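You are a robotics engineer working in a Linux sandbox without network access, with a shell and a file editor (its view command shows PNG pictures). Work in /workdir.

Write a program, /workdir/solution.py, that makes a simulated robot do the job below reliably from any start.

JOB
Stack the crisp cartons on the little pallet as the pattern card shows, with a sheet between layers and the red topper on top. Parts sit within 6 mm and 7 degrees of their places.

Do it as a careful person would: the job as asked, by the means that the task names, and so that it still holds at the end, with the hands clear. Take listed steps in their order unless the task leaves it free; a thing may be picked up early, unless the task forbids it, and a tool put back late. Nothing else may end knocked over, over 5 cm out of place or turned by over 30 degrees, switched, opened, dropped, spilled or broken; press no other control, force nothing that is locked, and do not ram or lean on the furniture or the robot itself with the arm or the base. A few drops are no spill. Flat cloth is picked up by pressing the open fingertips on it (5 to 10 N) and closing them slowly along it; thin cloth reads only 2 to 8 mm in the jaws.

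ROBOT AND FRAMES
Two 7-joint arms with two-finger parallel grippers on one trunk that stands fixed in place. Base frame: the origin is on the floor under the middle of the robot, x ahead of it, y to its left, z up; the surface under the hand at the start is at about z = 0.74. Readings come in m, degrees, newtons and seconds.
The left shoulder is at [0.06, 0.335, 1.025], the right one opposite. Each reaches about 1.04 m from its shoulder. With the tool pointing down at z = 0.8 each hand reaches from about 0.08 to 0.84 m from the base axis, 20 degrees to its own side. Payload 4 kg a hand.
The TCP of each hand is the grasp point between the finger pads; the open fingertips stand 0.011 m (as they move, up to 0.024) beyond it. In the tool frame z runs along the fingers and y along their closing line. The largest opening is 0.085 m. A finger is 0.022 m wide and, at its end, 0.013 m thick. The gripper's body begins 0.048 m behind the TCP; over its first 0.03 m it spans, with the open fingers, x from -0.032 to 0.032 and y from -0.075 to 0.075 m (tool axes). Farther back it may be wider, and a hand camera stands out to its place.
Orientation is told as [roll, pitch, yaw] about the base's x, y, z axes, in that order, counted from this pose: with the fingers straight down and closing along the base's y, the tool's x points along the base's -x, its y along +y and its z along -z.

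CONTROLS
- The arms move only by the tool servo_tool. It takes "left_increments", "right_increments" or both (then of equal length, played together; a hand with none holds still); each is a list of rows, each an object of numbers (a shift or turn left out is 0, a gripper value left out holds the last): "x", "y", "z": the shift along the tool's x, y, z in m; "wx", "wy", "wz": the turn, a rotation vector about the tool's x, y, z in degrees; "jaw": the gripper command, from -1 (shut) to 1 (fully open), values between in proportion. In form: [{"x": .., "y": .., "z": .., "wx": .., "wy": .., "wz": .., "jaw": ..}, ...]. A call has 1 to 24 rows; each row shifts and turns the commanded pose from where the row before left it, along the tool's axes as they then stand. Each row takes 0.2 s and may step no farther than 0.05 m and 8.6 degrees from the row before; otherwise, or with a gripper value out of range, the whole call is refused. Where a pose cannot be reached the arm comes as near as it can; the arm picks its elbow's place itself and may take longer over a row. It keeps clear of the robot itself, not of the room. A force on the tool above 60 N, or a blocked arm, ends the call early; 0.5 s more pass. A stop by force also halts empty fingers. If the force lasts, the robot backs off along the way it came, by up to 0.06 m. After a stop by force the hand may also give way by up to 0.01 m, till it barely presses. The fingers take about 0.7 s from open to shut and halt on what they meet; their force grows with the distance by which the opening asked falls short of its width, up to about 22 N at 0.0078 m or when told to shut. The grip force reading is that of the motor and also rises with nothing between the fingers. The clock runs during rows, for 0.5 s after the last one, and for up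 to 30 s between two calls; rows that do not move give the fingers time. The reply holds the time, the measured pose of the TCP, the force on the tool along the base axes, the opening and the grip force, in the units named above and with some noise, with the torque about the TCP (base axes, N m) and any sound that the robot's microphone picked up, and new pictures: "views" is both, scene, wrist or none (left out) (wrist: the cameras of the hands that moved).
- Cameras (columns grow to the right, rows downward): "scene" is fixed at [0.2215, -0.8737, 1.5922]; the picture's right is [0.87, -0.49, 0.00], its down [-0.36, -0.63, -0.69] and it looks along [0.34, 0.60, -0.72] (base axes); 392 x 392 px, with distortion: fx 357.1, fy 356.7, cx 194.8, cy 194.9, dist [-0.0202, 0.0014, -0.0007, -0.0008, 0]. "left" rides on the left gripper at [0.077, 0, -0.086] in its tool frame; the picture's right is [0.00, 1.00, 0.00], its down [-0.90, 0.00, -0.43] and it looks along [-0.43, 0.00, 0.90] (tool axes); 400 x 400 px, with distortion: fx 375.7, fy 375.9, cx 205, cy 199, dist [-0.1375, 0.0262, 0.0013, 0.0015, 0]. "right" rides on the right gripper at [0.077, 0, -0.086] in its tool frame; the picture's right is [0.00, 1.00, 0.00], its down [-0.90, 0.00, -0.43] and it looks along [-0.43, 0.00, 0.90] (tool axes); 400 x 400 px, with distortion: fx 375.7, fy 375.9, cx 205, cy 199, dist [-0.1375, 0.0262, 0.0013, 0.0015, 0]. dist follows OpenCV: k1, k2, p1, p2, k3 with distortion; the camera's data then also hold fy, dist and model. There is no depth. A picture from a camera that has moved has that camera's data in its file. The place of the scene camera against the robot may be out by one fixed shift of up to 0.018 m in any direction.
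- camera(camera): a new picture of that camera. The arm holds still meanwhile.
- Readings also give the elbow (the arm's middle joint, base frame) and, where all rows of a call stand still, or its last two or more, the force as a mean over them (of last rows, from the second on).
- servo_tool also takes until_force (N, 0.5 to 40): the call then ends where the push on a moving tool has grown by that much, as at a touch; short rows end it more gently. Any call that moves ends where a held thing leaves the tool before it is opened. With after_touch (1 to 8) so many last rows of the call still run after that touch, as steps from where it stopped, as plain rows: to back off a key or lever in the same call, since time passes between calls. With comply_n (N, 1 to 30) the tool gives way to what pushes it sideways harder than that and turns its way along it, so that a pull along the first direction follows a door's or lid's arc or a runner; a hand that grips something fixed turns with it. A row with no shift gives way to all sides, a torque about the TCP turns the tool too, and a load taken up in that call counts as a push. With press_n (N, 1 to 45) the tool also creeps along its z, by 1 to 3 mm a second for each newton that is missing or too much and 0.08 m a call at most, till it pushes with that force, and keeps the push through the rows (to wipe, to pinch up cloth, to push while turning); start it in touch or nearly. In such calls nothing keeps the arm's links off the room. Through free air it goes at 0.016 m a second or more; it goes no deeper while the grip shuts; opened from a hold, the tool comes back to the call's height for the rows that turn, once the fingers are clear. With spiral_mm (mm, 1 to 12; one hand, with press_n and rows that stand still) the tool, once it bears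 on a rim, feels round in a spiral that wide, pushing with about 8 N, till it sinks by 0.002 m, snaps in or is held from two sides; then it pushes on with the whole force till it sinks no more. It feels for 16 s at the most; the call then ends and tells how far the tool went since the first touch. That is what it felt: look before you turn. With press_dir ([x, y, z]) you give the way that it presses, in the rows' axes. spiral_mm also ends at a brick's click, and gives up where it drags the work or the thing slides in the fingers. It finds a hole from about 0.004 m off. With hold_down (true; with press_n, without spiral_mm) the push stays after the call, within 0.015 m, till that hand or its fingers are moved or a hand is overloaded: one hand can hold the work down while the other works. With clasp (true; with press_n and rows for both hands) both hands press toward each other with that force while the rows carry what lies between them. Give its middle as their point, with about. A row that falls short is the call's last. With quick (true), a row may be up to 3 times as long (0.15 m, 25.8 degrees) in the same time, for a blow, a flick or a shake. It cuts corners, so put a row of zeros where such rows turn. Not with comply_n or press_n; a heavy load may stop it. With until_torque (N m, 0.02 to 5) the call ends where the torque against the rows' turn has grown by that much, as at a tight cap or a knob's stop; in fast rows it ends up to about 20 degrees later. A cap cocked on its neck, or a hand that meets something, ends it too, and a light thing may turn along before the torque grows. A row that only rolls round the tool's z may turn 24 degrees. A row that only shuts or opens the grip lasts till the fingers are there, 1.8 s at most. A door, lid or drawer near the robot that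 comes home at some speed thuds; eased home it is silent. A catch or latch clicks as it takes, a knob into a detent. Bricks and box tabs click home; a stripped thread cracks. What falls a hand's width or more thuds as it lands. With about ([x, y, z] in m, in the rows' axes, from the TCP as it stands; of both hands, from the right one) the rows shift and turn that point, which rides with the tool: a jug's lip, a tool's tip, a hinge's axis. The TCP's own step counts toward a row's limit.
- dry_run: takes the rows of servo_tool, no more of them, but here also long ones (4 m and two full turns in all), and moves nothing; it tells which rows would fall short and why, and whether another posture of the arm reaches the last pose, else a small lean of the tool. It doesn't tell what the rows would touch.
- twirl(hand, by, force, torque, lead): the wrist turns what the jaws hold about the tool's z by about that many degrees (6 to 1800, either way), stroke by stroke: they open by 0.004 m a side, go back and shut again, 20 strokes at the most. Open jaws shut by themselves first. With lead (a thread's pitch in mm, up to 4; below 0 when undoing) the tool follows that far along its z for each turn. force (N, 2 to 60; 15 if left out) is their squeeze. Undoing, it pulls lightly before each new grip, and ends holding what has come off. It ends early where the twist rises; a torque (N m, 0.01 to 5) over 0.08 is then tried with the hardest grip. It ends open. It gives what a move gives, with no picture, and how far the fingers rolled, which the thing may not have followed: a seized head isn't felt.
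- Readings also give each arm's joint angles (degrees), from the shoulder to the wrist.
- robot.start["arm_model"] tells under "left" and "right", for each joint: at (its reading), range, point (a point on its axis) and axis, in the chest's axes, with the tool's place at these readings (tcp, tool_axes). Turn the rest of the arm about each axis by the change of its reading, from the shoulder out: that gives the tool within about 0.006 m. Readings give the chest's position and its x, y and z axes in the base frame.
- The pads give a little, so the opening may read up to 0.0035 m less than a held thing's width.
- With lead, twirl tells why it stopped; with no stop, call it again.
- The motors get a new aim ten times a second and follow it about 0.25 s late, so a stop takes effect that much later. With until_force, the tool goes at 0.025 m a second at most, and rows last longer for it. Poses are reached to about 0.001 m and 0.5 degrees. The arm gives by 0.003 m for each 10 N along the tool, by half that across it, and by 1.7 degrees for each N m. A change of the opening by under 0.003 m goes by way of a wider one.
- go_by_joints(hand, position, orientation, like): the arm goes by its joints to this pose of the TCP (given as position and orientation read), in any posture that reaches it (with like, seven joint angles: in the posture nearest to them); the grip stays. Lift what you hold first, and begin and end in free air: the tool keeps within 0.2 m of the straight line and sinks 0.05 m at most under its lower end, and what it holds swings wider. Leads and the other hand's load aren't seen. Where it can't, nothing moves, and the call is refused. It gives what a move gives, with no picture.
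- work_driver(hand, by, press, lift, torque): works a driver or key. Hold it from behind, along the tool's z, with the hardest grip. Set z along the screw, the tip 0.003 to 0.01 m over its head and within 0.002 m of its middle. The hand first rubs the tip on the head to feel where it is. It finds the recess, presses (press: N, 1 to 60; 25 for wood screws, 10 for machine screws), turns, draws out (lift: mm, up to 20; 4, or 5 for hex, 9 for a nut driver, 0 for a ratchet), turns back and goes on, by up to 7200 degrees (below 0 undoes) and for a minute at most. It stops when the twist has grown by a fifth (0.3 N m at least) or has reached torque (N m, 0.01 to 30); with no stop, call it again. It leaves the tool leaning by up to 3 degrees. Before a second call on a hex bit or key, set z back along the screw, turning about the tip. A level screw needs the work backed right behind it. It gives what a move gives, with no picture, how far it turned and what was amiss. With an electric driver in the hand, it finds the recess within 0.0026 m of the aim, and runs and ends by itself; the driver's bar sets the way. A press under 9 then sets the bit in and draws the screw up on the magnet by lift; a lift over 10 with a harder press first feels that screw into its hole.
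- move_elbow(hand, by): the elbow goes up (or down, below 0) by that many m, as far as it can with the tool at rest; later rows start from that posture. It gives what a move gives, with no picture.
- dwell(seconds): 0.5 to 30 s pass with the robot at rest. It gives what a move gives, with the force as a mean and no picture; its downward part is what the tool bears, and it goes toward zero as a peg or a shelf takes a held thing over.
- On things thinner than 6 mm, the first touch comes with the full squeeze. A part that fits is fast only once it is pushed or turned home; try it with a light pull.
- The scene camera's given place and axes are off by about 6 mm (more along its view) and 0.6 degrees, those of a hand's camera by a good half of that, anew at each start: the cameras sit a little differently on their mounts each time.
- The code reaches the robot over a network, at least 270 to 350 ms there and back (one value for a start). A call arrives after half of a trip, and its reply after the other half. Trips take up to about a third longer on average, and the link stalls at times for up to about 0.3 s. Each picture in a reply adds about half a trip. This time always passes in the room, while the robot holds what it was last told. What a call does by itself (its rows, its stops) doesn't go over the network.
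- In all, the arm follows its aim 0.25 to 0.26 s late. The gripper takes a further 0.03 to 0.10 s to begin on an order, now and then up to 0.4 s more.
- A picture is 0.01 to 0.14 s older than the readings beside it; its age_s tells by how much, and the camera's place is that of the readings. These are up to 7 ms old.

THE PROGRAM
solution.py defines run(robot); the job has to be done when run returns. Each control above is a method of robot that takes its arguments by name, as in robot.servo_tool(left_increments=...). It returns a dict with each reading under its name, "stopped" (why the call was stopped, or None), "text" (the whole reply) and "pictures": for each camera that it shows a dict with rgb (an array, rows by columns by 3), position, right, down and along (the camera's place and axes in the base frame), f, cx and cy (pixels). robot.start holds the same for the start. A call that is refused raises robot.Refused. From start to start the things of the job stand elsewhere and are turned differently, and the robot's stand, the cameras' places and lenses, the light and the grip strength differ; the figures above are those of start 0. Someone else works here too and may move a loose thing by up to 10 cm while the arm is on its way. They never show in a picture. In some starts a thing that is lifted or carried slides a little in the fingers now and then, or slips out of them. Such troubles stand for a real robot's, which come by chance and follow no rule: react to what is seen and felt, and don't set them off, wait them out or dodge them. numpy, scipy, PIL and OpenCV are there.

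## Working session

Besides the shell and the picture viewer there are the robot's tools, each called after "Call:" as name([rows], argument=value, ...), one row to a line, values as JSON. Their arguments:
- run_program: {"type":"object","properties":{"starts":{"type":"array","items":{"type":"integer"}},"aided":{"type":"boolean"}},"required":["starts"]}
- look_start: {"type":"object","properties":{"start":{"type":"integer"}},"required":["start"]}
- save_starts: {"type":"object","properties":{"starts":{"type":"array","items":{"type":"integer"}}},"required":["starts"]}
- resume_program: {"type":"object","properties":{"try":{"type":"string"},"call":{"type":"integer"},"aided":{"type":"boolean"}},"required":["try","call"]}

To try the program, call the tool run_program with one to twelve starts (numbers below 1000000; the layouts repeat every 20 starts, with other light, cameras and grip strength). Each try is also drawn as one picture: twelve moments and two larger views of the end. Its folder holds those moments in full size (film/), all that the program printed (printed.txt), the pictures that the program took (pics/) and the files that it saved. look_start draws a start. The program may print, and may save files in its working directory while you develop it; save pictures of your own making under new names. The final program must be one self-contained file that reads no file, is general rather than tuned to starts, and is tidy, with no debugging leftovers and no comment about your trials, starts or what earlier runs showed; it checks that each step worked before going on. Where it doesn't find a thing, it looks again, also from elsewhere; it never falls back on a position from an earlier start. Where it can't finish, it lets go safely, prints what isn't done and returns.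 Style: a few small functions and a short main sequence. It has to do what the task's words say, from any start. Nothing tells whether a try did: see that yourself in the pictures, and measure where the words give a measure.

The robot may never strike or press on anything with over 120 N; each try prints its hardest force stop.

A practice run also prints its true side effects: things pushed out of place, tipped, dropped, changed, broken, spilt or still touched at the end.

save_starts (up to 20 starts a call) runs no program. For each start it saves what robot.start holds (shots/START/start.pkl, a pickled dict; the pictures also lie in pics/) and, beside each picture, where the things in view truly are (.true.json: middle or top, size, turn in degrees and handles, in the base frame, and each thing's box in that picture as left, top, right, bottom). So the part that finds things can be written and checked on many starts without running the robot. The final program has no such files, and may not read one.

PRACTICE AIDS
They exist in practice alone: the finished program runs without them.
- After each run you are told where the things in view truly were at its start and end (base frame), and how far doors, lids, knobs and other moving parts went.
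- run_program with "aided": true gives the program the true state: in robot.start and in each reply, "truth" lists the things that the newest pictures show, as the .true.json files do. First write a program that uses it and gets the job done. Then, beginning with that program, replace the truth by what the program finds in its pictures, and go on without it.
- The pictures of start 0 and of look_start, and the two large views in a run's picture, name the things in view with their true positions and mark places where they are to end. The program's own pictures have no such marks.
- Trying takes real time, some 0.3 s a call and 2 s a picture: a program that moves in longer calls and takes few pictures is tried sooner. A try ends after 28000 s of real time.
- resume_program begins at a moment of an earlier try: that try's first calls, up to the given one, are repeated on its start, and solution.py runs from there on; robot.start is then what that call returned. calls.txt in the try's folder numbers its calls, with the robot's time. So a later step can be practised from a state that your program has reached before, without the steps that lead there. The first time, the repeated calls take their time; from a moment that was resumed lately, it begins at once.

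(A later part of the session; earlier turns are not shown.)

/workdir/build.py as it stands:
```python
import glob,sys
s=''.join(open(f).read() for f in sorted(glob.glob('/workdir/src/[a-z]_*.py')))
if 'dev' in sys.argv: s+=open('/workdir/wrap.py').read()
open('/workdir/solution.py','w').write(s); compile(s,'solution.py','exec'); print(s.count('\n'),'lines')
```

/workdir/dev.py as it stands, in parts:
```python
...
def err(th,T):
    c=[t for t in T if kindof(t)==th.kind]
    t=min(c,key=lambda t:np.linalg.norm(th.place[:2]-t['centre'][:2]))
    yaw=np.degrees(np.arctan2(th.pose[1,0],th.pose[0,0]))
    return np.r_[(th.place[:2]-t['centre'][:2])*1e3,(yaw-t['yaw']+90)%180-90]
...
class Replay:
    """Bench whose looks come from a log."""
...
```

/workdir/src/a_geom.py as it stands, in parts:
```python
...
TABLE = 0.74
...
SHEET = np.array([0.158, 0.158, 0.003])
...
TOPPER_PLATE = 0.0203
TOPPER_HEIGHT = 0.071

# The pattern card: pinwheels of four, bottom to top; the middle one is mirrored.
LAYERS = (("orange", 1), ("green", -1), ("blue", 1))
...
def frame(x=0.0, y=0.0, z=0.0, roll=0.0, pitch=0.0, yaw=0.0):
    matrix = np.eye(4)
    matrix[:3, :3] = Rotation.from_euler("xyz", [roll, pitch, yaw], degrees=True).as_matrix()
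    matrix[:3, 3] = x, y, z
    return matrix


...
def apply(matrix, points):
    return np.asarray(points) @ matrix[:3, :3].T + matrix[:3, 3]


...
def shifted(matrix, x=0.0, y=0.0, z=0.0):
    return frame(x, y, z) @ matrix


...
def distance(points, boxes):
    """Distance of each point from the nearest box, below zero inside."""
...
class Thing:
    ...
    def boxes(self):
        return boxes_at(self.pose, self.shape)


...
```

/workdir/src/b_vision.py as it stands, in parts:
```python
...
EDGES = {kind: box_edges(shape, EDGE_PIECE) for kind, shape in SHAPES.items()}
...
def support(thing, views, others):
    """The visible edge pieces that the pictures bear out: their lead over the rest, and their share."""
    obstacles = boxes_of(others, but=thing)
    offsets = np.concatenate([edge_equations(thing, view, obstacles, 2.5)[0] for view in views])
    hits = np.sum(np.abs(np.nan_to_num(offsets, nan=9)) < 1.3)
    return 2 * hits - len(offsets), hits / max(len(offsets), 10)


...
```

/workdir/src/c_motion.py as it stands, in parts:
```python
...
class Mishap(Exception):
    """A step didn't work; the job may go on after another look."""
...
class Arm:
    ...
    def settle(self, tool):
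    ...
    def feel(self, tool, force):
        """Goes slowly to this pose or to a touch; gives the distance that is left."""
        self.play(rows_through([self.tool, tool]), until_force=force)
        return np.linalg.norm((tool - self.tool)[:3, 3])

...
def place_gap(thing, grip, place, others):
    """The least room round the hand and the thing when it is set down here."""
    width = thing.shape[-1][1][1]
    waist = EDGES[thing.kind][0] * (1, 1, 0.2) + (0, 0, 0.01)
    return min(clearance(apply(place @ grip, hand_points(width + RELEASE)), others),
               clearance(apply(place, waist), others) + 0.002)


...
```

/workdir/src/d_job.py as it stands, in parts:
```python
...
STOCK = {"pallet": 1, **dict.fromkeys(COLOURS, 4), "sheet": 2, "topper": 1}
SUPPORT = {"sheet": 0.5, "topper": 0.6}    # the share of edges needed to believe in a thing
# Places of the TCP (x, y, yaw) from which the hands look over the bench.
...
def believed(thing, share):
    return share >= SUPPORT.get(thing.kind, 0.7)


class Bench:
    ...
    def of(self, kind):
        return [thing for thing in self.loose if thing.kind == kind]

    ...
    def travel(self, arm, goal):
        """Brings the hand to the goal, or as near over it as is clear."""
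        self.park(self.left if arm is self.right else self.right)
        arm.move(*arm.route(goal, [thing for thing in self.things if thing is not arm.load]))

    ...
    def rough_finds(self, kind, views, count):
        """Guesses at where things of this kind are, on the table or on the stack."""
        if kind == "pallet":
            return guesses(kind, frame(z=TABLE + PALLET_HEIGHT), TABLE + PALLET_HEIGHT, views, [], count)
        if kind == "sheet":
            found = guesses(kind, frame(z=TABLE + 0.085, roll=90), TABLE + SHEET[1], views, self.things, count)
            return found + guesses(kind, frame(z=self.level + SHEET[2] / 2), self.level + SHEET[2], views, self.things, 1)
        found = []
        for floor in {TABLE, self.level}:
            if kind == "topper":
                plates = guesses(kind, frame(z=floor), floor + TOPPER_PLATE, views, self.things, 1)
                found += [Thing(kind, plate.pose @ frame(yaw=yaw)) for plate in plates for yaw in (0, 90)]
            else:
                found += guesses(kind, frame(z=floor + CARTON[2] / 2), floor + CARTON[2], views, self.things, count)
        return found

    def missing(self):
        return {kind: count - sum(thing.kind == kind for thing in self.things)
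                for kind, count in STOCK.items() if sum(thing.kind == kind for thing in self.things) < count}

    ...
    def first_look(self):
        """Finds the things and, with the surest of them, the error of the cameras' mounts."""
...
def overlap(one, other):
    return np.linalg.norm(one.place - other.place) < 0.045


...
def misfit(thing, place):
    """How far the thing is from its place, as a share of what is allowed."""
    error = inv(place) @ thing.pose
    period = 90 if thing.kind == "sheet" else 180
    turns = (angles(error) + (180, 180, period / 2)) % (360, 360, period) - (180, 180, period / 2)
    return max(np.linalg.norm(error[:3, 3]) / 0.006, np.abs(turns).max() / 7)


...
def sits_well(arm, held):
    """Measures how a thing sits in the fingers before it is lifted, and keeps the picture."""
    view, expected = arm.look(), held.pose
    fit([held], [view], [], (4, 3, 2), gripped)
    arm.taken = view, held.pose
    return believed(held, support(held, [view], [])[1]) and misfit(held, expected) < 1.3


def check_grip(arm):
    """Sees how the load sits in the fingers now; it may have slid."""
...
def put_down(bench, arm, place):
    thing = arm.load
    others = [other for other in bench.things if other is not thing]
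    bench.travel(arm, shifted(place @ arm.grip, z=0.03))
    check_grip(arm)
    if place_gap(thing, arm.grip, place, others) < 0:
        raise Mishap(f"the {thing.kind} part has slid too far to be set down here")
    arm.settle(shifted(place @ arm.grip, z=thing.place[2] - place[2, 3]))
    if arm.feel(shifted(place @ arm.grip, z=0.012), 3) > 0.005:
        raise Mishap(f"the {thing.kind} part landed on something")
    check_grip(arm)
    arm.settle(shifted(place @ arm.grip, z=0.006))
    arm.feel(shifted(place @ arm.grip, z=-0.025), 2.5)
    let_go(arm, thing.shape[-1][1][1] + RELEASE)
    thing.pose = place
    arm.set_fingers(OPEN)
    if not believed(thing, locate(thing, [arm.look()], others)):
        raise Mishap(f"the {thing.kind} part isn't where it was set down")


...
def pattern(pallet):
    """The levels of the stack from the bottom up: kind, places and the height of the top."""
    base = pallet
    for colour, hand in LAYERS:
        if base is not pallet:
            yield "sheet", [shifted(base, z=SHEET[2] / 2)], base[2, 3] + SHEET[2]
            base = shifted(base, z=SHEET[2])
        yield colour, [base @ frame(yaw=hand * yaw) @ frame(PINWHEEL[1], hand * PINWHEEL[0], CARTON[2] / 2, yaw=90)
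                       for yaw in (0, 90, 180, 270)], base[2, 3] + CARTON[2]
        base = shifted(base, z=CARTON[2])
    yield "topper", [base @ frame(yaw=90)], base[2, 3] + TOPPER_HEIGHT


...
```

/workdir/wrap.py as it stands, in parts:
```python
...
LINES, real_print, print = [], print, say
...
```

```bash
cd /workdir && python3 - <<'EOF'
import re
def sub(f,a,b,n=1):
    s=open(f).read(); assert s.count(a)>=1,(f,a); open(f,'w').write(s.replace(a,b))
sub('src/a_geom.py',"TOPPER_HEIGHT = 0.071\n","TOPPER_HEIGHT = 0.071\nSKIRT = 0.0185    # how far the topper slips down over the top layer\n")
sub('src/c_motion.py',"waist = EDGES[thing.kind][0] * (1, 1, 0.2) + (0, 0, 0.01)","waist = EDGES[thing.kind][0] * (1, 1, 0.1) + (0, 0, 0.027)")
J='src/d_job.py'
sub(J,'SUPPORT = {"sheet": 0.5, "topper": 0.6}','SUPPORT = {"sheet": 0.63, "topper": 0.6}')
sub(J,"TABLE + SHEET[1], views, self.things, count)","TABLE + 0.125, views, self.things, count + 1)")
sub(J,'''        for floor in {TABLE, self.level}:
            if kind == "topper":
''','''        for floor in {TABLE, max(TABLE, self.level - SKIRT * (kind == "topper"))}:
            if kind == "topper":
''')
sub(J,'''    return np.linalg.norm(one.place - other.place) < 0.045
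''','''    sunk = distance(apply(other.pose, EDGES[other.kind][0]), one.boxes()) < -0.005
    return np.linalg.norm(one.place - other.place) < 0.045 or sunk.mean() > 0.05
''')
sub(J,"return believed(held, support(held, [view], [])[1]) and misfit(held, expected) < 1.3","return support(held, [view], [])[1] > 0.5 and misfit(held, expected) < 1.3")
sub(J,'''    bench.travel(arm, shifted(place @ arm.grip, z=0.03))
    check_grip(arm)
    if place_gap''','''    rim = shifted(place, z=SKIRT if thing.kind == "topper" else 0)
    bench.travel(arm, shifted(rim @ arm.grip, z=0.03))
    check_grip(arm)
    if place_gap''')
sub(J,'''    if arm.feel(shifted(place @ arm.grip, z=0.012), 3) > 0.005:
        raise Mishap(f"the {thing.kind} part landed on something")
    check_grip(arm)
    arm.settle(shifted(place @ arm.grip, z=0.006))
    arm.feel(shifted(place @ arm.grip, z=-0.025), 2.5)
''','''    if arm.feel(shifted(rim @ arm.grip, z=0.012), 3) > 0.005:
        raise Mishap(f"the {thing.kind} part landed on something")
    check_grip(arm)
    arm.settle(shifted(rim @ arm.grip, z=0.006))
    if arm.feel(shifted(place @ arm.grip, z=-0.025), 2.5) > 0.033:
        raise Mishap(f"the {thing.kind} part doesn't go down into its place")
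''')
sub(J,'yield "topper", [base @ frame(yaw=90)], base[2, 3] + TOPPER_HEIGHT','yield "topper", [base @ frame(z=-SKIRT, yaw=90)], base[2, 3] - SKIRT + TOPPER_HEIGHT')
EOF
python3 build.py dev; for d in runs/010_start205 runs/010_start210; do python3 - <<EOF
from dev import *
R=Replay('$d'); b=R.bench; b.first_look(); print(b.missing(),[np.round(err(t,R.T),1) for t in b.of('sheet')])
EOF
done
```

```text
1178 lines
{} [array([-0.6,  0.5,  0. ]), array([-0.8, -0.5, -0. ])]
{} [array([-0.1, -0.3,  0.1]), array([-0.2,  0.4,  0.1])]
```

Call:
run_program(starts=[205,221,242,264,286,307,329,351,372,394,416,438], aided=true)

```text
start 205: the program ran to its end; ended at 1206 s after 492 calls; force stops 0; side effects: none; picture: runs/011_start205/film.png
truly, at the start (base frame, m): orange crisp carton middle [0.286, 0.044, 0.773], turned -90.0 degrees; orange crisp carton middle [0.376, -0.365, 0.773], turned -99.0 degrees; orange crisp carton middle [0.458, 0.167, 0.773], turned -89.0 degrees; orange crisp carton middle [0.548, 0.021, 0.773], turned -74.0 degrees; tier sheet middle [0.515, -0.18, 0.825], turned -90.0 degrees; green crisp carton middle [0.266, 0.167, 0.773], turned -92.0 degrees; green crisp carton middle [0.455, 0.036, 0.773], turned -92.0 degrees; green crisp carton middle [0.298, -0.51, 0.773], turned -84.0 degrees; green crisp carton middle [0.576, 0.158, 0.773], turned -122.0 degrees; tier sheet middle [0.575, -0.14, 0.825], turned -90.0 degrees; blue crisp carton middle [0.365, 0.034, 0.773], turned -87.0 degrees; blue crisp carton middle [0.285, -0.379, 0.773], turned -77.0 degrees; blue crisp carton middle [0.365, 0.184, 0.773], turned -83.0 degrees; blue crisp carton middle [0.386, -0.489, 0.773], turned -94.0 degrees; display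 topper middle [0.57, -0.395, 0.775], turned -82.0 degrees; display pallet middle [0.37, -0.16, 0.756], turned -90.0 degrees
truly, at the end (base frame, m): orange crisp carton middle [0.315, -0.184, 0.805], turned 90.0 degrees; orange crisp carton middle [0.345, -0.104, 0.805], turned 180.0 degrees; tier sheet middle [0.369, -0.162, 0.839], turned 180.0 degrees; green crisp carton middle [0.397, -0.105, 0.874], turned 180.0 degrees; green crisp carton middle [0.425, -0.187, 0.874], turned -90.0 degrees; green crisp carton middle [0.342, -0.216, 0.874], turned -1.0 degrees; green crisp carton middle [0.315, -0.134, 0.874], turned -90.0 degrees; tier sheet middle [0.368, -0.161, 0.908], turned 180.0 degrees; blue crisp carton middle [0.315, -0.186, 0.943], turned -90.0 degrees; blue crisp carton middle [0.399, -0.214, 0.943], turned -180.0 degrees; blue crisp carton middle [0.343, -0.105, 0.943], turned 0.0 degrees; display topper middle [0.369, -0.159, 0.993], turned 90.0 degrees
[96 285s] Looking again: the orange part wasn't gripped as meant
[255 653s] Looking again: the green part isn't where it was set down
[491 1201s] The stack is complete.
[492 1206s] end, real 1783

start 221: the program ran to its end; ended at 1090 s after 440 calls; force stops 0; side effects: none; picture: runs/011_start221/film.png
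truly, at the start (base frame, m): orange crisp carton middle [0.287, 0.019, 0.773], turned -98.0 degrees; orange crisp carton middle [0.362, -0.362, 0.773], turned -89.0 degrees; orange crisp carton middle [0.443, 0.213, 0.773], turned -86.0 degrees; orange crisp carton middle [0.534, 0.036, 0.773], turned -87.0 degrees; tier sheet middle [0.515, -0.18, 0.825], turned -90.0 degrees; green crisp carton middle [0.275, 0.214, 0.773], turned -103.0 degrees; green crisp carton middle [0.45, 0.085, 0.773], turned -88.0 degrees; green crisp carton middle [0.291, -0.534, 0.773], turned -77.0 degrees; green crisp carton middle [0.526, 0.203, 0.773], turned -99.0 degrees; tier sheet middle [0.575, -0.14, 0.825], turned -90.0 degrees; blue crisp carton middle [0.364, 0.045, 0.773], turned -89.0 degrees; blue crisp carton middle [0.284, -0.358, 0.773], turned -101.0 degrees; blue crisp carton middle [0.366, 0.182, 0.773], turned -84.0 degrees; blue crisp carton middle [0.384, -0.534, 0.773], turned -95.0 degrees; display topper middle [0.548, -0.434, 0.775], turned -99.0 degrees; display pallet middle [0.37, -0.16, 0.756], turned -90.0 degrees
truly, at the end (base frame, m): orange crisp carton middle [0.316, -0.186, 0.805], turned 90.0 degrees; orange crisp carton middle [0.343, -0.105, 0.805], turned 0.0 degrees; tier sheet middle [0.37, -0.161, 0.839], turned 180.0 degrees; green crisp carton middle [0.315, -0.132, 0.874], turned -90.0 degrees; green crisp carton middle [0.344, -0.215, 0.874], turned 0.0 degrees; tier sheet middle [0.368, -0.16, 0.908], turned -180.0 degrees; blue crisp carton middle [0.399, -0.215, 0.943], turned 180.0 degrees; blue crisp carton middle [0.423, -0.133, 0.943], turned -90.0 degrees; blue crisp carton middle [0.343, -0.105, 0.943], turned 0.0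 degrees; blue crisp carton middle [0.316, -0.187, 0.943], turned 90.0 degrees; display topper middle [0.37, -0.159, 0.993], turned 90.0 degrees
[209 534s]   !! left stopped in row 11 (left hand): the held thing left the tool; the commanded pose is now the measured one thud [0.4839, 0.0669, 0.9
[209 534s] Looking again: the green part left the fingers
[439 1085s] The stack is complete.
[440 1090s] end, real 1685

start 242: the program ran to its end; ended at 581 s after 206 calls; force stops 0; side effects: none; picture: runs/011_start242/film.png
truly, at the start (base frame, m): orange crisp carton middle [0.387, 0.147, 0.773], turned -86.0 degrees; orange crisp carton middle [0.464, -0.266, 0.773], turned -99.0 degrees; orange crisp carton middle [0.558, 0.263, 0.773], turned -91.0 degrees; orange crisp carton middle [0.688, 0.111, 0.773], turned -99.0 degrees; tier sheet middle [0.615, -0.08, 0.825], turned -90.0 degrees; green crisp carton middle [0.382, 0.296, 0.773], turned -96.0 degrees; green crisp carton middle [0.597, 0.115, 0.773], turned -109.0 degrees; green crisp carton middle [0.37, -0.414, 0.773], turned -89.0 degrees; green crisp carton middle [0.664, 0.269, 0.773], turned -63.0 degrees; tier sheet middle [0.675, -0.04, 0.825], turned -90.0 degrees; blue crisp carton middle [0.473, 0.124, 0.773], turned -81.0 degrees; blue crisp carton middle [0.371, -0.253, 0.773], turned -88.0 degrees; blue crisp carton middle [0.464, 0.335, 0.773], turned -103.0 degrees; blue crisp carton middle [0.475, -0.419, 0.773], turned -80.0 degrees; display topper middle [0.642, -0.31, 0.775], turned -62.0 degrees; display pallet middle [0.47, -0.06, 0.756], turned -90.0 degrees
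truly, at the end (base frame, m): orange crisp carton middle [0.387, 0.147, 0.773], turned -86.0 degrees; orange crisp carton middle [0.524, -0.032, 0.805], turned 90.0 degrees; orange crisp carton middle [0.558, 0.263, 0.773], turned -91.0 degrees; orange crisp carton middle [0.688, 0.111, 0.773], turned -99.0 degrees; tier sheet middle [0.615, -0.08, 0.825], turned -90.0 degrees; green crisp carton middle [0.382, 0.296, 0.773], turned -96.0 degrees; green crisp carton middle [0.597, 0.115, 0.773], turned -109.0 degrees; green crisp carton middle [0.37, -0.414, 0.773], turned -89.0 degrees; green crisp carton middle [0.664, 0.269, 0.773], turned -63.0 degrees; tier sheet middle [0.675, -0.04, 0.825], turned -90.0 degrees; blue crisp carton middle [0.473, 0.124, 0.773], turned -81.0 degrees; blue crisp carton middle [0.371, -0.253, 0.773], turned -88.0 degrees; blue crisp carton middle [0.464, 0.335, 0.773], turned -103.0 degrees; blue crisp carton middle [0.475, -0.419, 0.773], turned -80.0 degrees; display topper middle [0.642, -0.31, 0.775], turned -62.0 degrees
[140 396s] Looking again: the orange part isn't where it was
[205 549s] Not done: development cap: {'orange': 2, 'green': 2, 'blue': 1}
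[206 581s] end, real 1168

start 264: the program ran to its end; ended at 1225 s after 512 calls; force stops 0; side effects: none; picture: runs/011_start264/film.png
truly, at the start (base frame, m): orange crisp carton middle [0.299, 0.028, 0.773], turned -89.0 degrees; orange crisp carton middle [0.378, -0.357, 0.773], turned -78.0 degrees; orange crisp carton middle [0.454, 0.161, 0.773], turned -73.0 degrees; orange crisp carton middle [0.564, 0.024, 0.773], turned -82.0 degrees; tier sheet middle [0.515, -0.18, 0.825], turned -90.0 degrees; green crisp carton middle [0.279, 0.202, 0.773], turned -88.0 degrees; green crisp carton middle [0.48, 0.017, 0.773], turned -92.0 degrees; green crisp carton middle [0.286, -0.504, 0.773], turned -102.0 degrees; green crisp carton middle [0.567, 0.205, 0.773], turned -74.0 degrees; tier sheet middle [0.575, -0.14, 0.825], turned -90.0 degrees; blue crisp carton middle [0.385, 0.014, 0.773], turned -85.0 degrees; blue crisp carton middle [0.282, -0.352, 0.773], turned -72.0 degrees; blue crisp carton middle [0.366, 0.206, 0.773], turned -81.0 degrees; display topper middle [0.529, -0.465, 0.775], turned -95.0 degrees; display pallet middle [0.37, -0.16, 0.756], turned -90.0 degrees; leaflet middle [0.76, -0.455, 0.873], turned -89.0 degrees
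truly, at the end (base frame, m): orange crisp carton middle [0.399, -0.214, 0.805], turned 179.0 degrees; orange crisp carton middle [0.315, -0.186, 0.805], turned 90.0 degrees; orange crisp carton middle [0.423, -0.135, 0.805], turned -90.0 degrees; orange crisp carton middle [0.342, -0.102, 0.805], turned -180.0 degrees; tier sheet middle [0.369, -0.162, 0.839], turned 180.0 degrees; green crisp carton middle [0.398, -0.105, 0.874], turned 180.0 degrees; green crisp carton middle [0.425, -0.186, 0.874], turned -90.0 degrees; green crisp carton middle [0.344, -0.214, 0.874], turned 0.0 degrees; green crisp carton middle [0.315, -0.135, 0.874], turned -90.0 degrees; tier sheet middle [0.37, -0.161, 0.908], turned -180.0 degrees; blue crisp carton middle [0.396, -0.212, 0.943], turned -180.0 degrees; blue crisp carton middle [0.423, -0.132, 0.943], turned -90.0 degrees; blue crisp carton middle [0.315, -0.187, 0.943], turned -90.0 degrees; blue crisp carton middle [0.344, -0.105, 0.943], turned 0.0 degrees; display topper middle [0.529, -0.465, 0.775], turned -95.0 degrees; leaflet middle [0.76, -0.455, 0.873], turned -89.0 degrees
[97 269s] Looking again: the orange part wasn't gripped as meant
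[280 689s] Looking again: the green part isn't where it was set down
[435 1053s] Looking again: the blue part isn't where it was set down
[511 1220s] Looking again: the blue part isn't where it was
[511 1220s] Not done: development cap
[512 1224s] end, real 1787

start 286: the program ran to its end; ended at 1321 s after 548 calls; force stops 0; side effects: none; picture: runs/011_start286/film.png
truly, at the start (base frame, m): orange crisp carton middle [0.321, -0.008, 0.773], turned -87.0 degrees; orange crisp carton middle [0.436, -0.401, 0.773], turned -92.0 degrees; orange crisp carton middle [0.517, 0.167, 0.773], turned -89.0 degrees; orange crisp carton middle [0.618, -0.002, 0.773], turned -91.0 degrees; tier sheet middle [0.565, -0.23, 0.825], turned -90.0 degrees; green crisp carton middle [0.356, 0.138, 0.773], turned -91.0 degrees; green crisp carton middle [0.54, -0.022, 0.773], turned -78.0 degrees; green crisp carton middle [0.33, -0.53, 0.773], turned -77.0 degrees; green crisp carton middle [0.632, 0.145, 0.773], turned -75.0 degrees; tier sheet middle [0.625, -0.19, 0.825], turned -90.0 degrees; blue crisp carton middle [0.448, -0.032, 0.773], turned -97.0 degrees; blue crisp carton middle [0.325, -0.386, 0.773], turned -51.0 degrees; blue crisp carton middle [0.448, 0.137, 0.773], turned -89.0 degrees; blue crisp carton middle [0.422, -0.55, 0.773], turned -82.0 degrees; display topper middle [0.579, -0.516, 0.775], turned -89.0 degrees; display pallet middle [0.42, -0.21, 0.756], turned -90.0 degrees
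truly, at the end (base frame, m): orange crisp carton middle [0.366, -0.237, 0.805], turned 90.0 degrees; orange crisp carton middle [0.394, -0.154, 0.805], turned 0.0 degrees; orange crisp carton middle [0.448, -0.264, 0.805], turned 179.0 degrees; orange crisp carton middle [0.475, -0.181, 0.805], turned -90.0 degrees; tier sheet middle [0.418, -0.21, 0.839], turned 180.0 degrees; green crisp carton middle [0.448, -0.153, 0.874], turned -180.0 degrees; green crisp carton middle [0.474, -0.236, 0.874], turned -90.0 degrees; green crisp carton middle [0.394, -0.265, 0.874], turned 0.0 degrees; green crisp carton middle [0.364, -0.183, 0.874], turned -90.0 degrees; tier sheet middle [0.418, -0.21, 0.908], turned 180.0 degrees; blue crisp carton middle [0.395, -0.154, 0.943], turned -180.0 degrees; blue crisp carton middle [0.449, -0.264, 0.943], turned 0.0 degrees; blue crisp carton middle [0.475, -0.18, 0.943], turned -90.0 degrees; blue crisp carton middle [0.365, -0.235, 0.943], turned 90.0 degrees; display topper middle [0.579, -0.522, 0.775], turned -90.0 degrees; blue taster pack middle [0.42, 0.83, 0.756], turned 1.0 degrees
[399 956s] Looking again: the topper part doesn't go down into its place
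[453 1082s] Looking again: the topper part doesn't go down into its place
[502 1200s] Looking again: the topper part doesn't go down into its place
[547 1317s] Looking again: the topper part doesn't go down into its place
[547 1317s] Not done: development cap
[548 1321s] end, real 1910

start 307: the program ran to its end; ended at 1052 s after 443 calls; force stops 0; side effects: none; picture: runs/011_start307/film.png
truly, at the start (base frame, m): orange crisp carton middle [0.327, -0.024, 0.773], turned -95.0 degrees; orange crisp carton middle [0.416, -0.395, 0.773], turned -96.0 degrees; orange crisp carton middle [0.513, 0.126, 0.773], turned -79.0 degrees; orange crisp carton middle [0.622, -0.008, 0.773], turned -85.0 degrees; tier sheet middle [0.565, -0.23, 0.825], turned -90.0 degrees; green crisp carton middle [0.327, 0.106, 0.773], turned -137.0 degrees; green crisp carton middle [0.523, -0.011, 0.773], turned 112.0 degrees; green crisp carton middle [0.349, -0.551, 0.773], turned -95.0 degrees; green crisp carton middle [0.622, 0.158, 0.773], turned -67.0 degrees; tier sheet middle [0.625, -0.19, 0.825], turned -90.0 degrees; blue crisp carton middle [0.424, -0.023, 0.773], turned -96.0 degrees; blue crisp carton middle [0.33, -0.4, 0.773], turned -80.0 degrees; blue crisp carton middle [0.427, 0.136, 0.773], turned -93.0 degrees; blue crisp carton middle [0.432, -0.522, 0.773], turned -84.0 degrees; display topper middle [0.578, -0.489, 0.775], turned -82.0 degrees; display pallet middle [0.42, -0.21, 0.756], turned -90.0 degrees
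truly, at the end (base frame, m): orange crisp carton middle [0.365, -0.236, 0.805], turned 90.0 degrees; orange crisp carton middle [0.392, -0.155, 0.805], turned 0.0 degrees; tier sheet middle [0.42, -0.209, 0.839], turned 180.0 degrees; green crisp carton middle [0.449, -0.155, 0.874], turned -180.0 degrees; green crisp carton middle [0.475, -0.238, 0.874], turned 90.0 degrees; green crisp carton middle [0.393, -0.264, 0.874], turned 0.0 degrees; green crisp carton middle [0.364, -0.184, 0.874], turned -91.0 degrees; blue crisp carton middle [0.447, -0.266, 0.943], turned -180.0 degrees; blue crisp carton middle [0.365, -0.239, 0.943], turned 90.0 degrees; display topper middle [0.423, -0.21, 0.993], turned -90.0 degrees
[442 1047s] The stack is complete.
[443 1052s] end, real 1646

start 329: the program ran to its end; ended at 1338 s after 552 calls; force stops 0; side effects: none; picture: runs/011_start329/film.png
truly, at the start (base frame, m): orange crisp carton middle [0.342, 0.074, 0.773], turned -97.0 degrees; orange crisp carton middle [0.415, -0.287, 0.773], turned -90.0 degrees; orange crisp carton middle [0.494, 0.258, 0.773], turned -94.0 degrees; orange crisp carton middle [0.631, 0.091, 0.773], turned -79.0 degrees; tier sheet middle [0.565, -0.13, 0.825], turned -90.0 degrees; green crisp carton middle [0.348, 0.256, 0.773], turned -87.0 degrees; green crisp carton middle [0.5, 0.099, 0.773], turned -93.0 degrees; green crisp carton middle [0.323, -0.487, 0.773], turned -102.0 degrees; green crisp carton middle [0.604, 0.266, 0.773], turned -14.0 degrees; tier sheet middle [0.625, -0.09, 0.825], turned -90.0 degrees; blue crisp carton middle [0.423, 0.08, 0.773], turned -89.0 degrees; blue crisp carton middle [0.318, -0.289, 0.773], turned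 -96.0 degrees; blue crisp carton middle [0.423, 0.22, 0.773], turned -90.0 degrees; blue crisp carton middle [0.425, -0.473, 0.773], turned -85.0 degrees; display topper middle [0.583, -0.371, 0.775], turned 19.0 degrees; display pallet middle [0.42, -0.11, 0.756], turned -90.0 degrees
truly, at the end (base frame, m): orange crisp carton middle [0.393, -0.055, 0.805], turned -179.0 degrees; orange crisp carton middle [0.45, -0.164, 0.805], turned 0.0 degrees; orange crisp carton middle [0.366, -0.137, 0.805], turned 90.0 degrees; tier sheet middle [0.422, -0.11, 0.839], turned 180.0 degrees; green crisp carton middle [0.366, -0.083, 0.874], turned -90.0 degrees; green crisp carton middle [0.475, -0.134, 0.874], turned 90.0 degrees; green crisp carton middle [0.395, -0.165, 0.874], turned 0.0 degrees; tier sheet middle [0.421, -0.11, 0.908], turned -180.0 degrees; blue crisp carton middle [0.448, -0.165, 0.943], turned -179.0 degrees; blue crisp carton middle [0.364, -0.135, 0.943], turned 91.0 degrees; blue crisp carton middle [0.395, -0.054, 0.943], turned 0.0 degrees; blue crisp carton middle [0.475, -0.08, 0.943], turned 90.0 degrees; display topper middle [0.42, -0.108, 0.993], turned 91.0 degrees
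[332 824s] Looking again: the green part wasn't gripped as meant
[551 1333s] The stack is complete.
[552 1338s] end, real 1947

start 351: the program ran to its end; ended at 932 s after 386 calls; force stops 0; side effects: none; picture: runs/011_start351/film.png
truly, at the start (base frame, m): orange crisp carton middle [0.386, 0.014, 0.773], turned -108.0 degrees; orange crisp carton middle [0.472, -0.353, 0.773], turned -106.0 degrees; orange crisp carton middle [0.558, 0.177, 0.773], turned -84.0 degrees; orange crisp carton middle [0.644, 0.023, 0.773], turned -101.0 degrees; tier sheet middle [0.615, -0.18, 0.825], turned -90.0 degrees; green crisp carton middle [0.384, 0.16, 0.773], turned -86.0 degrees; green crisp carton middle [0.563, 0.037, 0.773], turned -96.0 degrees; green crisp carton middle [0.4, -0.543, 0.773], turned -94.0 degrees; green crisp carton middle [0.674, 0.157, 0.773], turned -88.0 degrees; tier sheet middle [0.675, -0.14, 0.825], turned -90.0 degrees; blue crisp carton middle [0.476, 0.018, 0.773], turned -98.0 degrees; blue crisp carton middle [0.379, -0.334, 0.773], turned -93.0 degrees; blue crisp carton middle [0.477, 0.189, 0.773], turned -79.0 degrees; blue crisp carton middle [0.477, -0.536, 0.773], turned -91.0 degrees; display topper middle [0.627, -0.396, 0.775], turned -85.0 degrees; display pallet middle [0.47, -0.16, 0.756], turned -90.0 degrees
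truly, at the end (base frame, m): orange crisp carton middle [0.498, -0.214, 0.805], turned -180.0 degrees; orange crisp carton middle [0.524, -0.129, 0.805], turned 90.0 degrees; orange crisp carton middle [0.416, -0.186, 0.805], turned -90.0 degrees; orange crisp carton middle [0.444, -0.103, 0.805], turned 1.0 degrees; tier sheet middle [0.469, -0.159, 0.839], turned -180.0 degrees; green crisp carton middle [0.445, -0.214, 0.874], turned -180.0 degrees; green crisp carton middle [0.526, -0.185, 0.874], turned -90.0 degrees; green crisp carton middle [0.383, -0.462, 0.773], turned -94.0 degrees; green crisp carton middle [0.415, -0.13, 0.874], turned -90.0 degrees; tier sheet middle [0.675, -0.14, 0.825], turned -90.0 degrees; blue crisp carton middle [0.476, 0.018, 0.773], turned -98.0 degrees; blue crisp carton middle [0.379, -0.334, 0.773], turned -93.0 degrees; blue crisp carton middle [0.477, 0.189, 0.773], turned -79.0 degrees; blue crisp carton middle [0.477, -0.536, 0.773], turned -91.0 degrees; display topper middle [0.627, -0.396, 0.775], turned -85.0 degrees; blue taster pack middle [0.47, 0.88, 0.756], turned 1.0 degrees
[114 310s] Looking again: the orange part wasn't gripped as meant
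[256 613s] Looking again: the green part isn't where it was set down
[330 786s] Looking again: the green part landed on something
[385 927s] Looking again: the green part isn't where it was
[385 927s] Not done: development cap
[386 932s] end, real 1464

start 372: the program ran to its end; ended at 847 s after 270 calls; force stops 0; side effects: none; picture: runs/011_start372/film.png
truly, at the start (base frame, m): orange crisp carton middle [0.282, 0.028, 0.773], turned -72.0 degrees; orange crisp carton middle [0.378, -0.361, 0.773], turned -83.0 degrees; orange crisp carton middle [0.44, 0.19, 0.773], turned -91.0 degrees; orange crisp carton middle [0.577, 0.043, 0.773], turned 20.0 degrees; tier sheet middle [0.515, -0.18, 0.825], turned -90.0 degrees; green crisp carton middle [0.27, 0.171, 0.773], turned -85.0 degrees; green crisp carton middle [0.462, 0.005, 0.773], turned -72.0 degrees; green crisp carton middle [0.29, -0.506, 0.773], turned -75.0 degrees; green crisp carton middle [0.567, 0.148, 0.773], turned 7.0 degrees; tier sheet middle [0.575, -0.14, 0.825], turned -90.0 degrees; blue crisp carton middle [0.371, 0.035, 0.773], turned -83.0 degrees; blue crisp carton middle [0.274, -0.361, 0.773], turned -100.0 degrees; blue crisp carton middle [0.36, 0.202, 0.773], turned -101.0 degrees; blue crisp carton middle [0.378, -0.495, 0.773], turned -93.0 degrees; display topper middle [0.543, -0.412, 0.775], turned -122.0 degrees; display pallet middle [0.37, -0.16, 0.756], turned -90.0 degrees
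truly, at the end (base frame, m): orange crisp carton middle [0.399, -0.213, 0.805], turned 1.0 degrees; orange crisp carton middle [0.314, -0.189, 0.805], turned 90.0 degrees; orange crisp carton middle [0.426, -0.132, 0.805], turned -89.0 degrees; orange crisp carton middle [0.344, -0.105, 0.805], turned 0.0 degrees; tier sheet middle [0.517, -0.18, 0.825], turned -90.0 degrees; green crisp carton middle [0.27, 0.171, 0.773], turned -85.0 degrees; green crisp carton middle [0.462, 0.005, 0.773], turned -72.0 degrees; green crisp carton middle [0.29, -0.506, 0.773], turned -75.0 degrees; green crisp carton middle [0.567, 0.148, 0.773], turned 7.0 degrees; tier sheet middle [0.575, -0.14, 0.825], turned -90.0 degrees; blue crisp carton middle [0.371, 0.035, 0.773], turned -83.0 degrees; blue crisp carton middle [0.274, -0.361, 0.773], turned -100.0 degrees; blue crisp carton middle [0.36, 0.202, 0.773], turned -101.0 degrees; blue crisp carton middle [0.378, -0.495, 0.773], turned -93.0 degrees; display topper middle [0.543, -0.412, 0.775], turned -122.0 degrees; leaflet middle [0.787, -0.557, 0.873], turned -90.0 degrees
[115 406s] Looking again: the fingers landed on something at the orange part
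[217 663s]   !! right stopped in row 6 (right hand): the held thing left the tool; the commanded pose is now the measured one None [0.504, -0.1942, 1.
[217 663s] Looking again: the sheet part left the fingers
[269 813s] Not done: development cap: {'sheet': 1}
[270 847s] end, real 1547

start 394: the program ran to its end; ended at 1232 s after 497 calls; force stops 0; side effects: none; picture: runs/011_start394/film.png
truly, at the start (base frame, m): orange crisp carton middle [0.32, -0.01, 0.773], turned -97.0 degrees; orange crisp carton middle [0.419, -0.412, 0.773], turned 83.0 degrees; orange crisp carton middle [0.506, 0.123, 0.773], turned -82.0 degrees; orange crisp carton middle [0.617, -0.006, 0.773], turned -71.0 degrees; tier sheet middle [0.565, -0.23, 0.825], turned -90.0 degrees; green crisp carton middle [0.344, 0.139, 0.773], turned -89.0 degrees; green crisp carton middle [0.532, -0.048, 0.773], turned -94.0 degrees; green crisp carton middle [0.634, 0.14, 0.773], turned -100.0 degrees; tier sheet middle [0.625, -0.19, 0.825], turned -90.0 degrees; blue crisp carton middle [0.432, -0.019, 0.773], turned -89.0 degrees; blue crisp carton middle [0.323, -0.383, 0.773], turned -84.0 degrees; blue crisp carton middle [0.431, 0.166, 0.773], turned -91.0 degrees; blue crisp carton middle [0.423, -0.54, 0.773], turned -90.0 degrees; display topper middle [0.565, -0.482, 0.775], turned -90.0 degrees; display pallet middle [0.42, -0.21, 0.756], turned -90.0 degrees; pattern card middle [0.808, 0.102, 0.873], turned -85.0 degrees
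truly, at the end (base frame, m): orange crisp carton middle [0.365, -0.238, 0.805], turned 90.0 degrees; orange crisp carton middle [0.395, -0.154, 0.805], turned 180.0 degrees; orange crisp carton middle [0.449, -0.264, 0.805], turned 180.0 degrees; orange crisp carton middle [0.474, -0.181, 0.805], turned -90.0 degrees; tier sheet middle [0.419, -0.211, 0.839], turned 180.0 degrees; green crisp carton middle [0.475, -0.237, 0.874], turned -90.0 degrees; green crisp carton middle [0.449, -0.155, 0.874], turned 180.0 degrees; green crisp carton middle [0.394, -0.264, 0.874], turned 0.0 degrees; green crisp carton middle [0.364, -0.183, 0.874], turned -90.0 degrees; tier sheet middle [0.419, -0.21, 0.908], turned 180.0 degrees; blue crisp carton middle [0.394, -0.155, 0.943], turned 180.0 degrees; blue crisp carton middle [0.475, -0.181, 0.943], turned -90.0 degrees; display topper middle [0.42, -0.21, 0.993], turned -90.0 degrees
[170 455s] Looking again: the green part isn't where it was
[238 623s] Looking again: the green part isn't where it was set down
[414 1039s] Looking again: the blue part isn't where it was set down
[496 1228s] The stack is complete.
[497 1232s] end, real 1819

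start 416: the program ran to its end; ended at 1233 s after 526 calls; force stops 0; side effects: none; picture: runs/011_start416/film.png
truly, at the start (base frame, m): orange crisp carton middle [0.377, 0.033, 0.773], turned -90.0 degrees; orange crisp carton middle [0.475, -0.351, 0.773], turned -83.0 degrees; orange crisp carton middle [0.554, 0.185, 0.773], turned -92.0 degrees; orange crisp carton middle [0.662, 0.047, 0.773], turned -153.0 degrees; tier sheet middle [0.615, -0.18, 0.825], turned -90.0 degrees; green crisp carton middle [0.394, 0.216, 0.773], turned 85.0 degrees; green crisp carton middle [0.554, 0.059, 0.773], turned -84.0 degrees; green crisp carton middle [0.386, -0.537, 0.773], turned -65.0 degrees; green crisp carton middle [0.671, 0.194, 0.773], turned -73.0 degrees; tier sheet middle [0.675, -0.14, 0.825], turned -90.0 degrees; blue crisp carton middle [0.444, 0.032, 0.773], turned -91.0 degrees; blue crisp carton middle [0.389, -0.385, 0.773], turned -86.0 degrees; blue crisp carton middle [0.475, 0.209, 0.773], turned -99.0 degrees; blue crisp carton middle [0.482, -0.518, 0.773], turned -86.0 degrees; display topper middle [0.628, -0.445, 0.775], turned -88.0 degrees; display pallet middle [0.47, -0.16, 0.756], turned -90.0 degrees
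truly, at the end (base frame, m): orange crisp carton middle [0.498, -0.215, 0.805], turned -180.0 degrees; orange crisp carton middle [0.525, -0.131, 0.805], turned 90.0 degrees; orange crisp carton middle [0.445, -0.107, 0.805], turned 0.0 degrees; orange crisp carton middle [0.416, -0.189, 0.805], turned 90.0 degrees; tier sheet middle [0.471, -0.162, 0.839], turned -180.0 degrees; green crisp carton middle [0.498, -0.105, 0.874], turned 0.0 degrees; green crisp carton middle [0.525, -0.186, 0.874], turned -90.0 degrees; green crisp carton middle [0.444, -0.215, 0.874], turned 0.0 degrees; green crisp carton middle [0.414, -0.132, 0.874], turned -90.0 degrees; tier sheet middle [0.473, -0.161, 0.908], turned -180.0 degrees; blue crisp carton middle [0.443, -0.105, 0.943], turned -180.0 degrees; blue crisp carton middle [0.416, -0.186, 0.943], turned 90.0 degrees; blue crisp carton middle [0.498, -0.215, 0.943], turned -179.0 degrees; blue crisp carton middle [0.526, -0.13, 0.943], turned 90.0 degrees; display topper middle [0.469, -0.159, 0.993], turned 90.0 degrees
[394 922s]   !! left stopped in row 13 (left hand): the held thing left the tool; the commanded pose is now the measured one thud [0.4835, 0.0442, 1.0
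[394 922s] Looking again: the blue part left the fingers
[525 1229s] The stack is complete.
[526 1233s] end, real 1797

start 438: the program ran to its end; ended at 404 s after 112 calls; force stops 0; side effects: none; picture: runs/011_start438/film.png
truly, at the start (base frame, m): orange crisp carton middle [0.397, 0.039, 0.773], turned -92.0 degrees; orange crisp carton middle [0.485, -0.346, 0.773], turned -94.0 degrees; orange crisp carton middle [0.556, 0.196, 0.773], turned -93.0 degrees; orange crisp carton middle [0.667, 0.032, 0.773], turned -88.0 degrees; tier sheet middle [0.615, -0.18, 0.825], turned -90.0 degrees; green crisp carton middle [0.375, 0.213, 0.773], turned -96.0 degrees; green crisp carton middle [0.57, 0.017, 0.773], turned -109.0 degrees; green crisp carton middle [0.403, -0.539, 0.773], turned -95.0 degrees; green crisp carton middle [0.629, 0.155, 0.773], turned -94.0 degrees; tier sheet middle [0.675, -0.14, 0.825], turned -90.0 degrees; blue crisp carton middle [0.475, 0.018, 0.773], turned -96.0 degrees; blue crisp carton middle [0.396, -0.326, 0.773], turned -70.0 degrees; blue crisp carton middle [0.459, 0.196, 0.773], turned -102.0 degrees; blue crisp carton middle [0.486, -0.477, 0.773], turned -90.0 degrees; display topper middle [0.62, -0.407, 0.775], turned -87.0 degrees; display pallet middle [0.47, -0.16, 0.756], turned -90.0 degrees
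truly, at the end (base frame, m): orange crisp carton middle [0.397, 0.039, 0.773], turned -92.0 degrees; orange crisp carton middle [0.524, -0.131, 0.805], turned 90.0 degrees; orange crisp carton middle [0.556, 0.196, 0.773], turned -93.0 degrees; orange crisp carton middle [0.667, 0.032, 0.773], turned -88.0 degrees; tier sheet middle [0.615, -0.18, 0.825], turned -90.0 degrees; green crisp carton middle [0.375, 0.213, 0.773], turned -96.0 degrees; green crisp carton middle [0.57, 0.017, 0.773], turned -109.0 degrees; green crisp carton middle [0.403, -0.539, 0.773], turned -95.0 degrees; green crisp carton middle [0.629, 0.155, 0.773], turned -94.0 degrees; tier sheet middle [0.675, -0.14, 0.825], turned -90.0 degrees; blue crisp carton middle [0.475, 0.018, 0.773], turned -96.0 degrees; blue crisp carton middle [0.396, -0.326, 0.773], turned -70.0 degrees; blue crisp carton middle [0.459, 0.196, 0.773], turned -102.0 degrees; blue crisp carton middle [0.486, -0.477, 0.773], turned -90.0 degrees; display topper middle [0.62, -0.407, 0.775], turned -87.0 degrees; blue taster pack middle [0.47, 0.88, 0.756], turned 1.0 degrees
[111 399s] Not done: a orange part wasn't found
[112 404s] end, real 1031
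```

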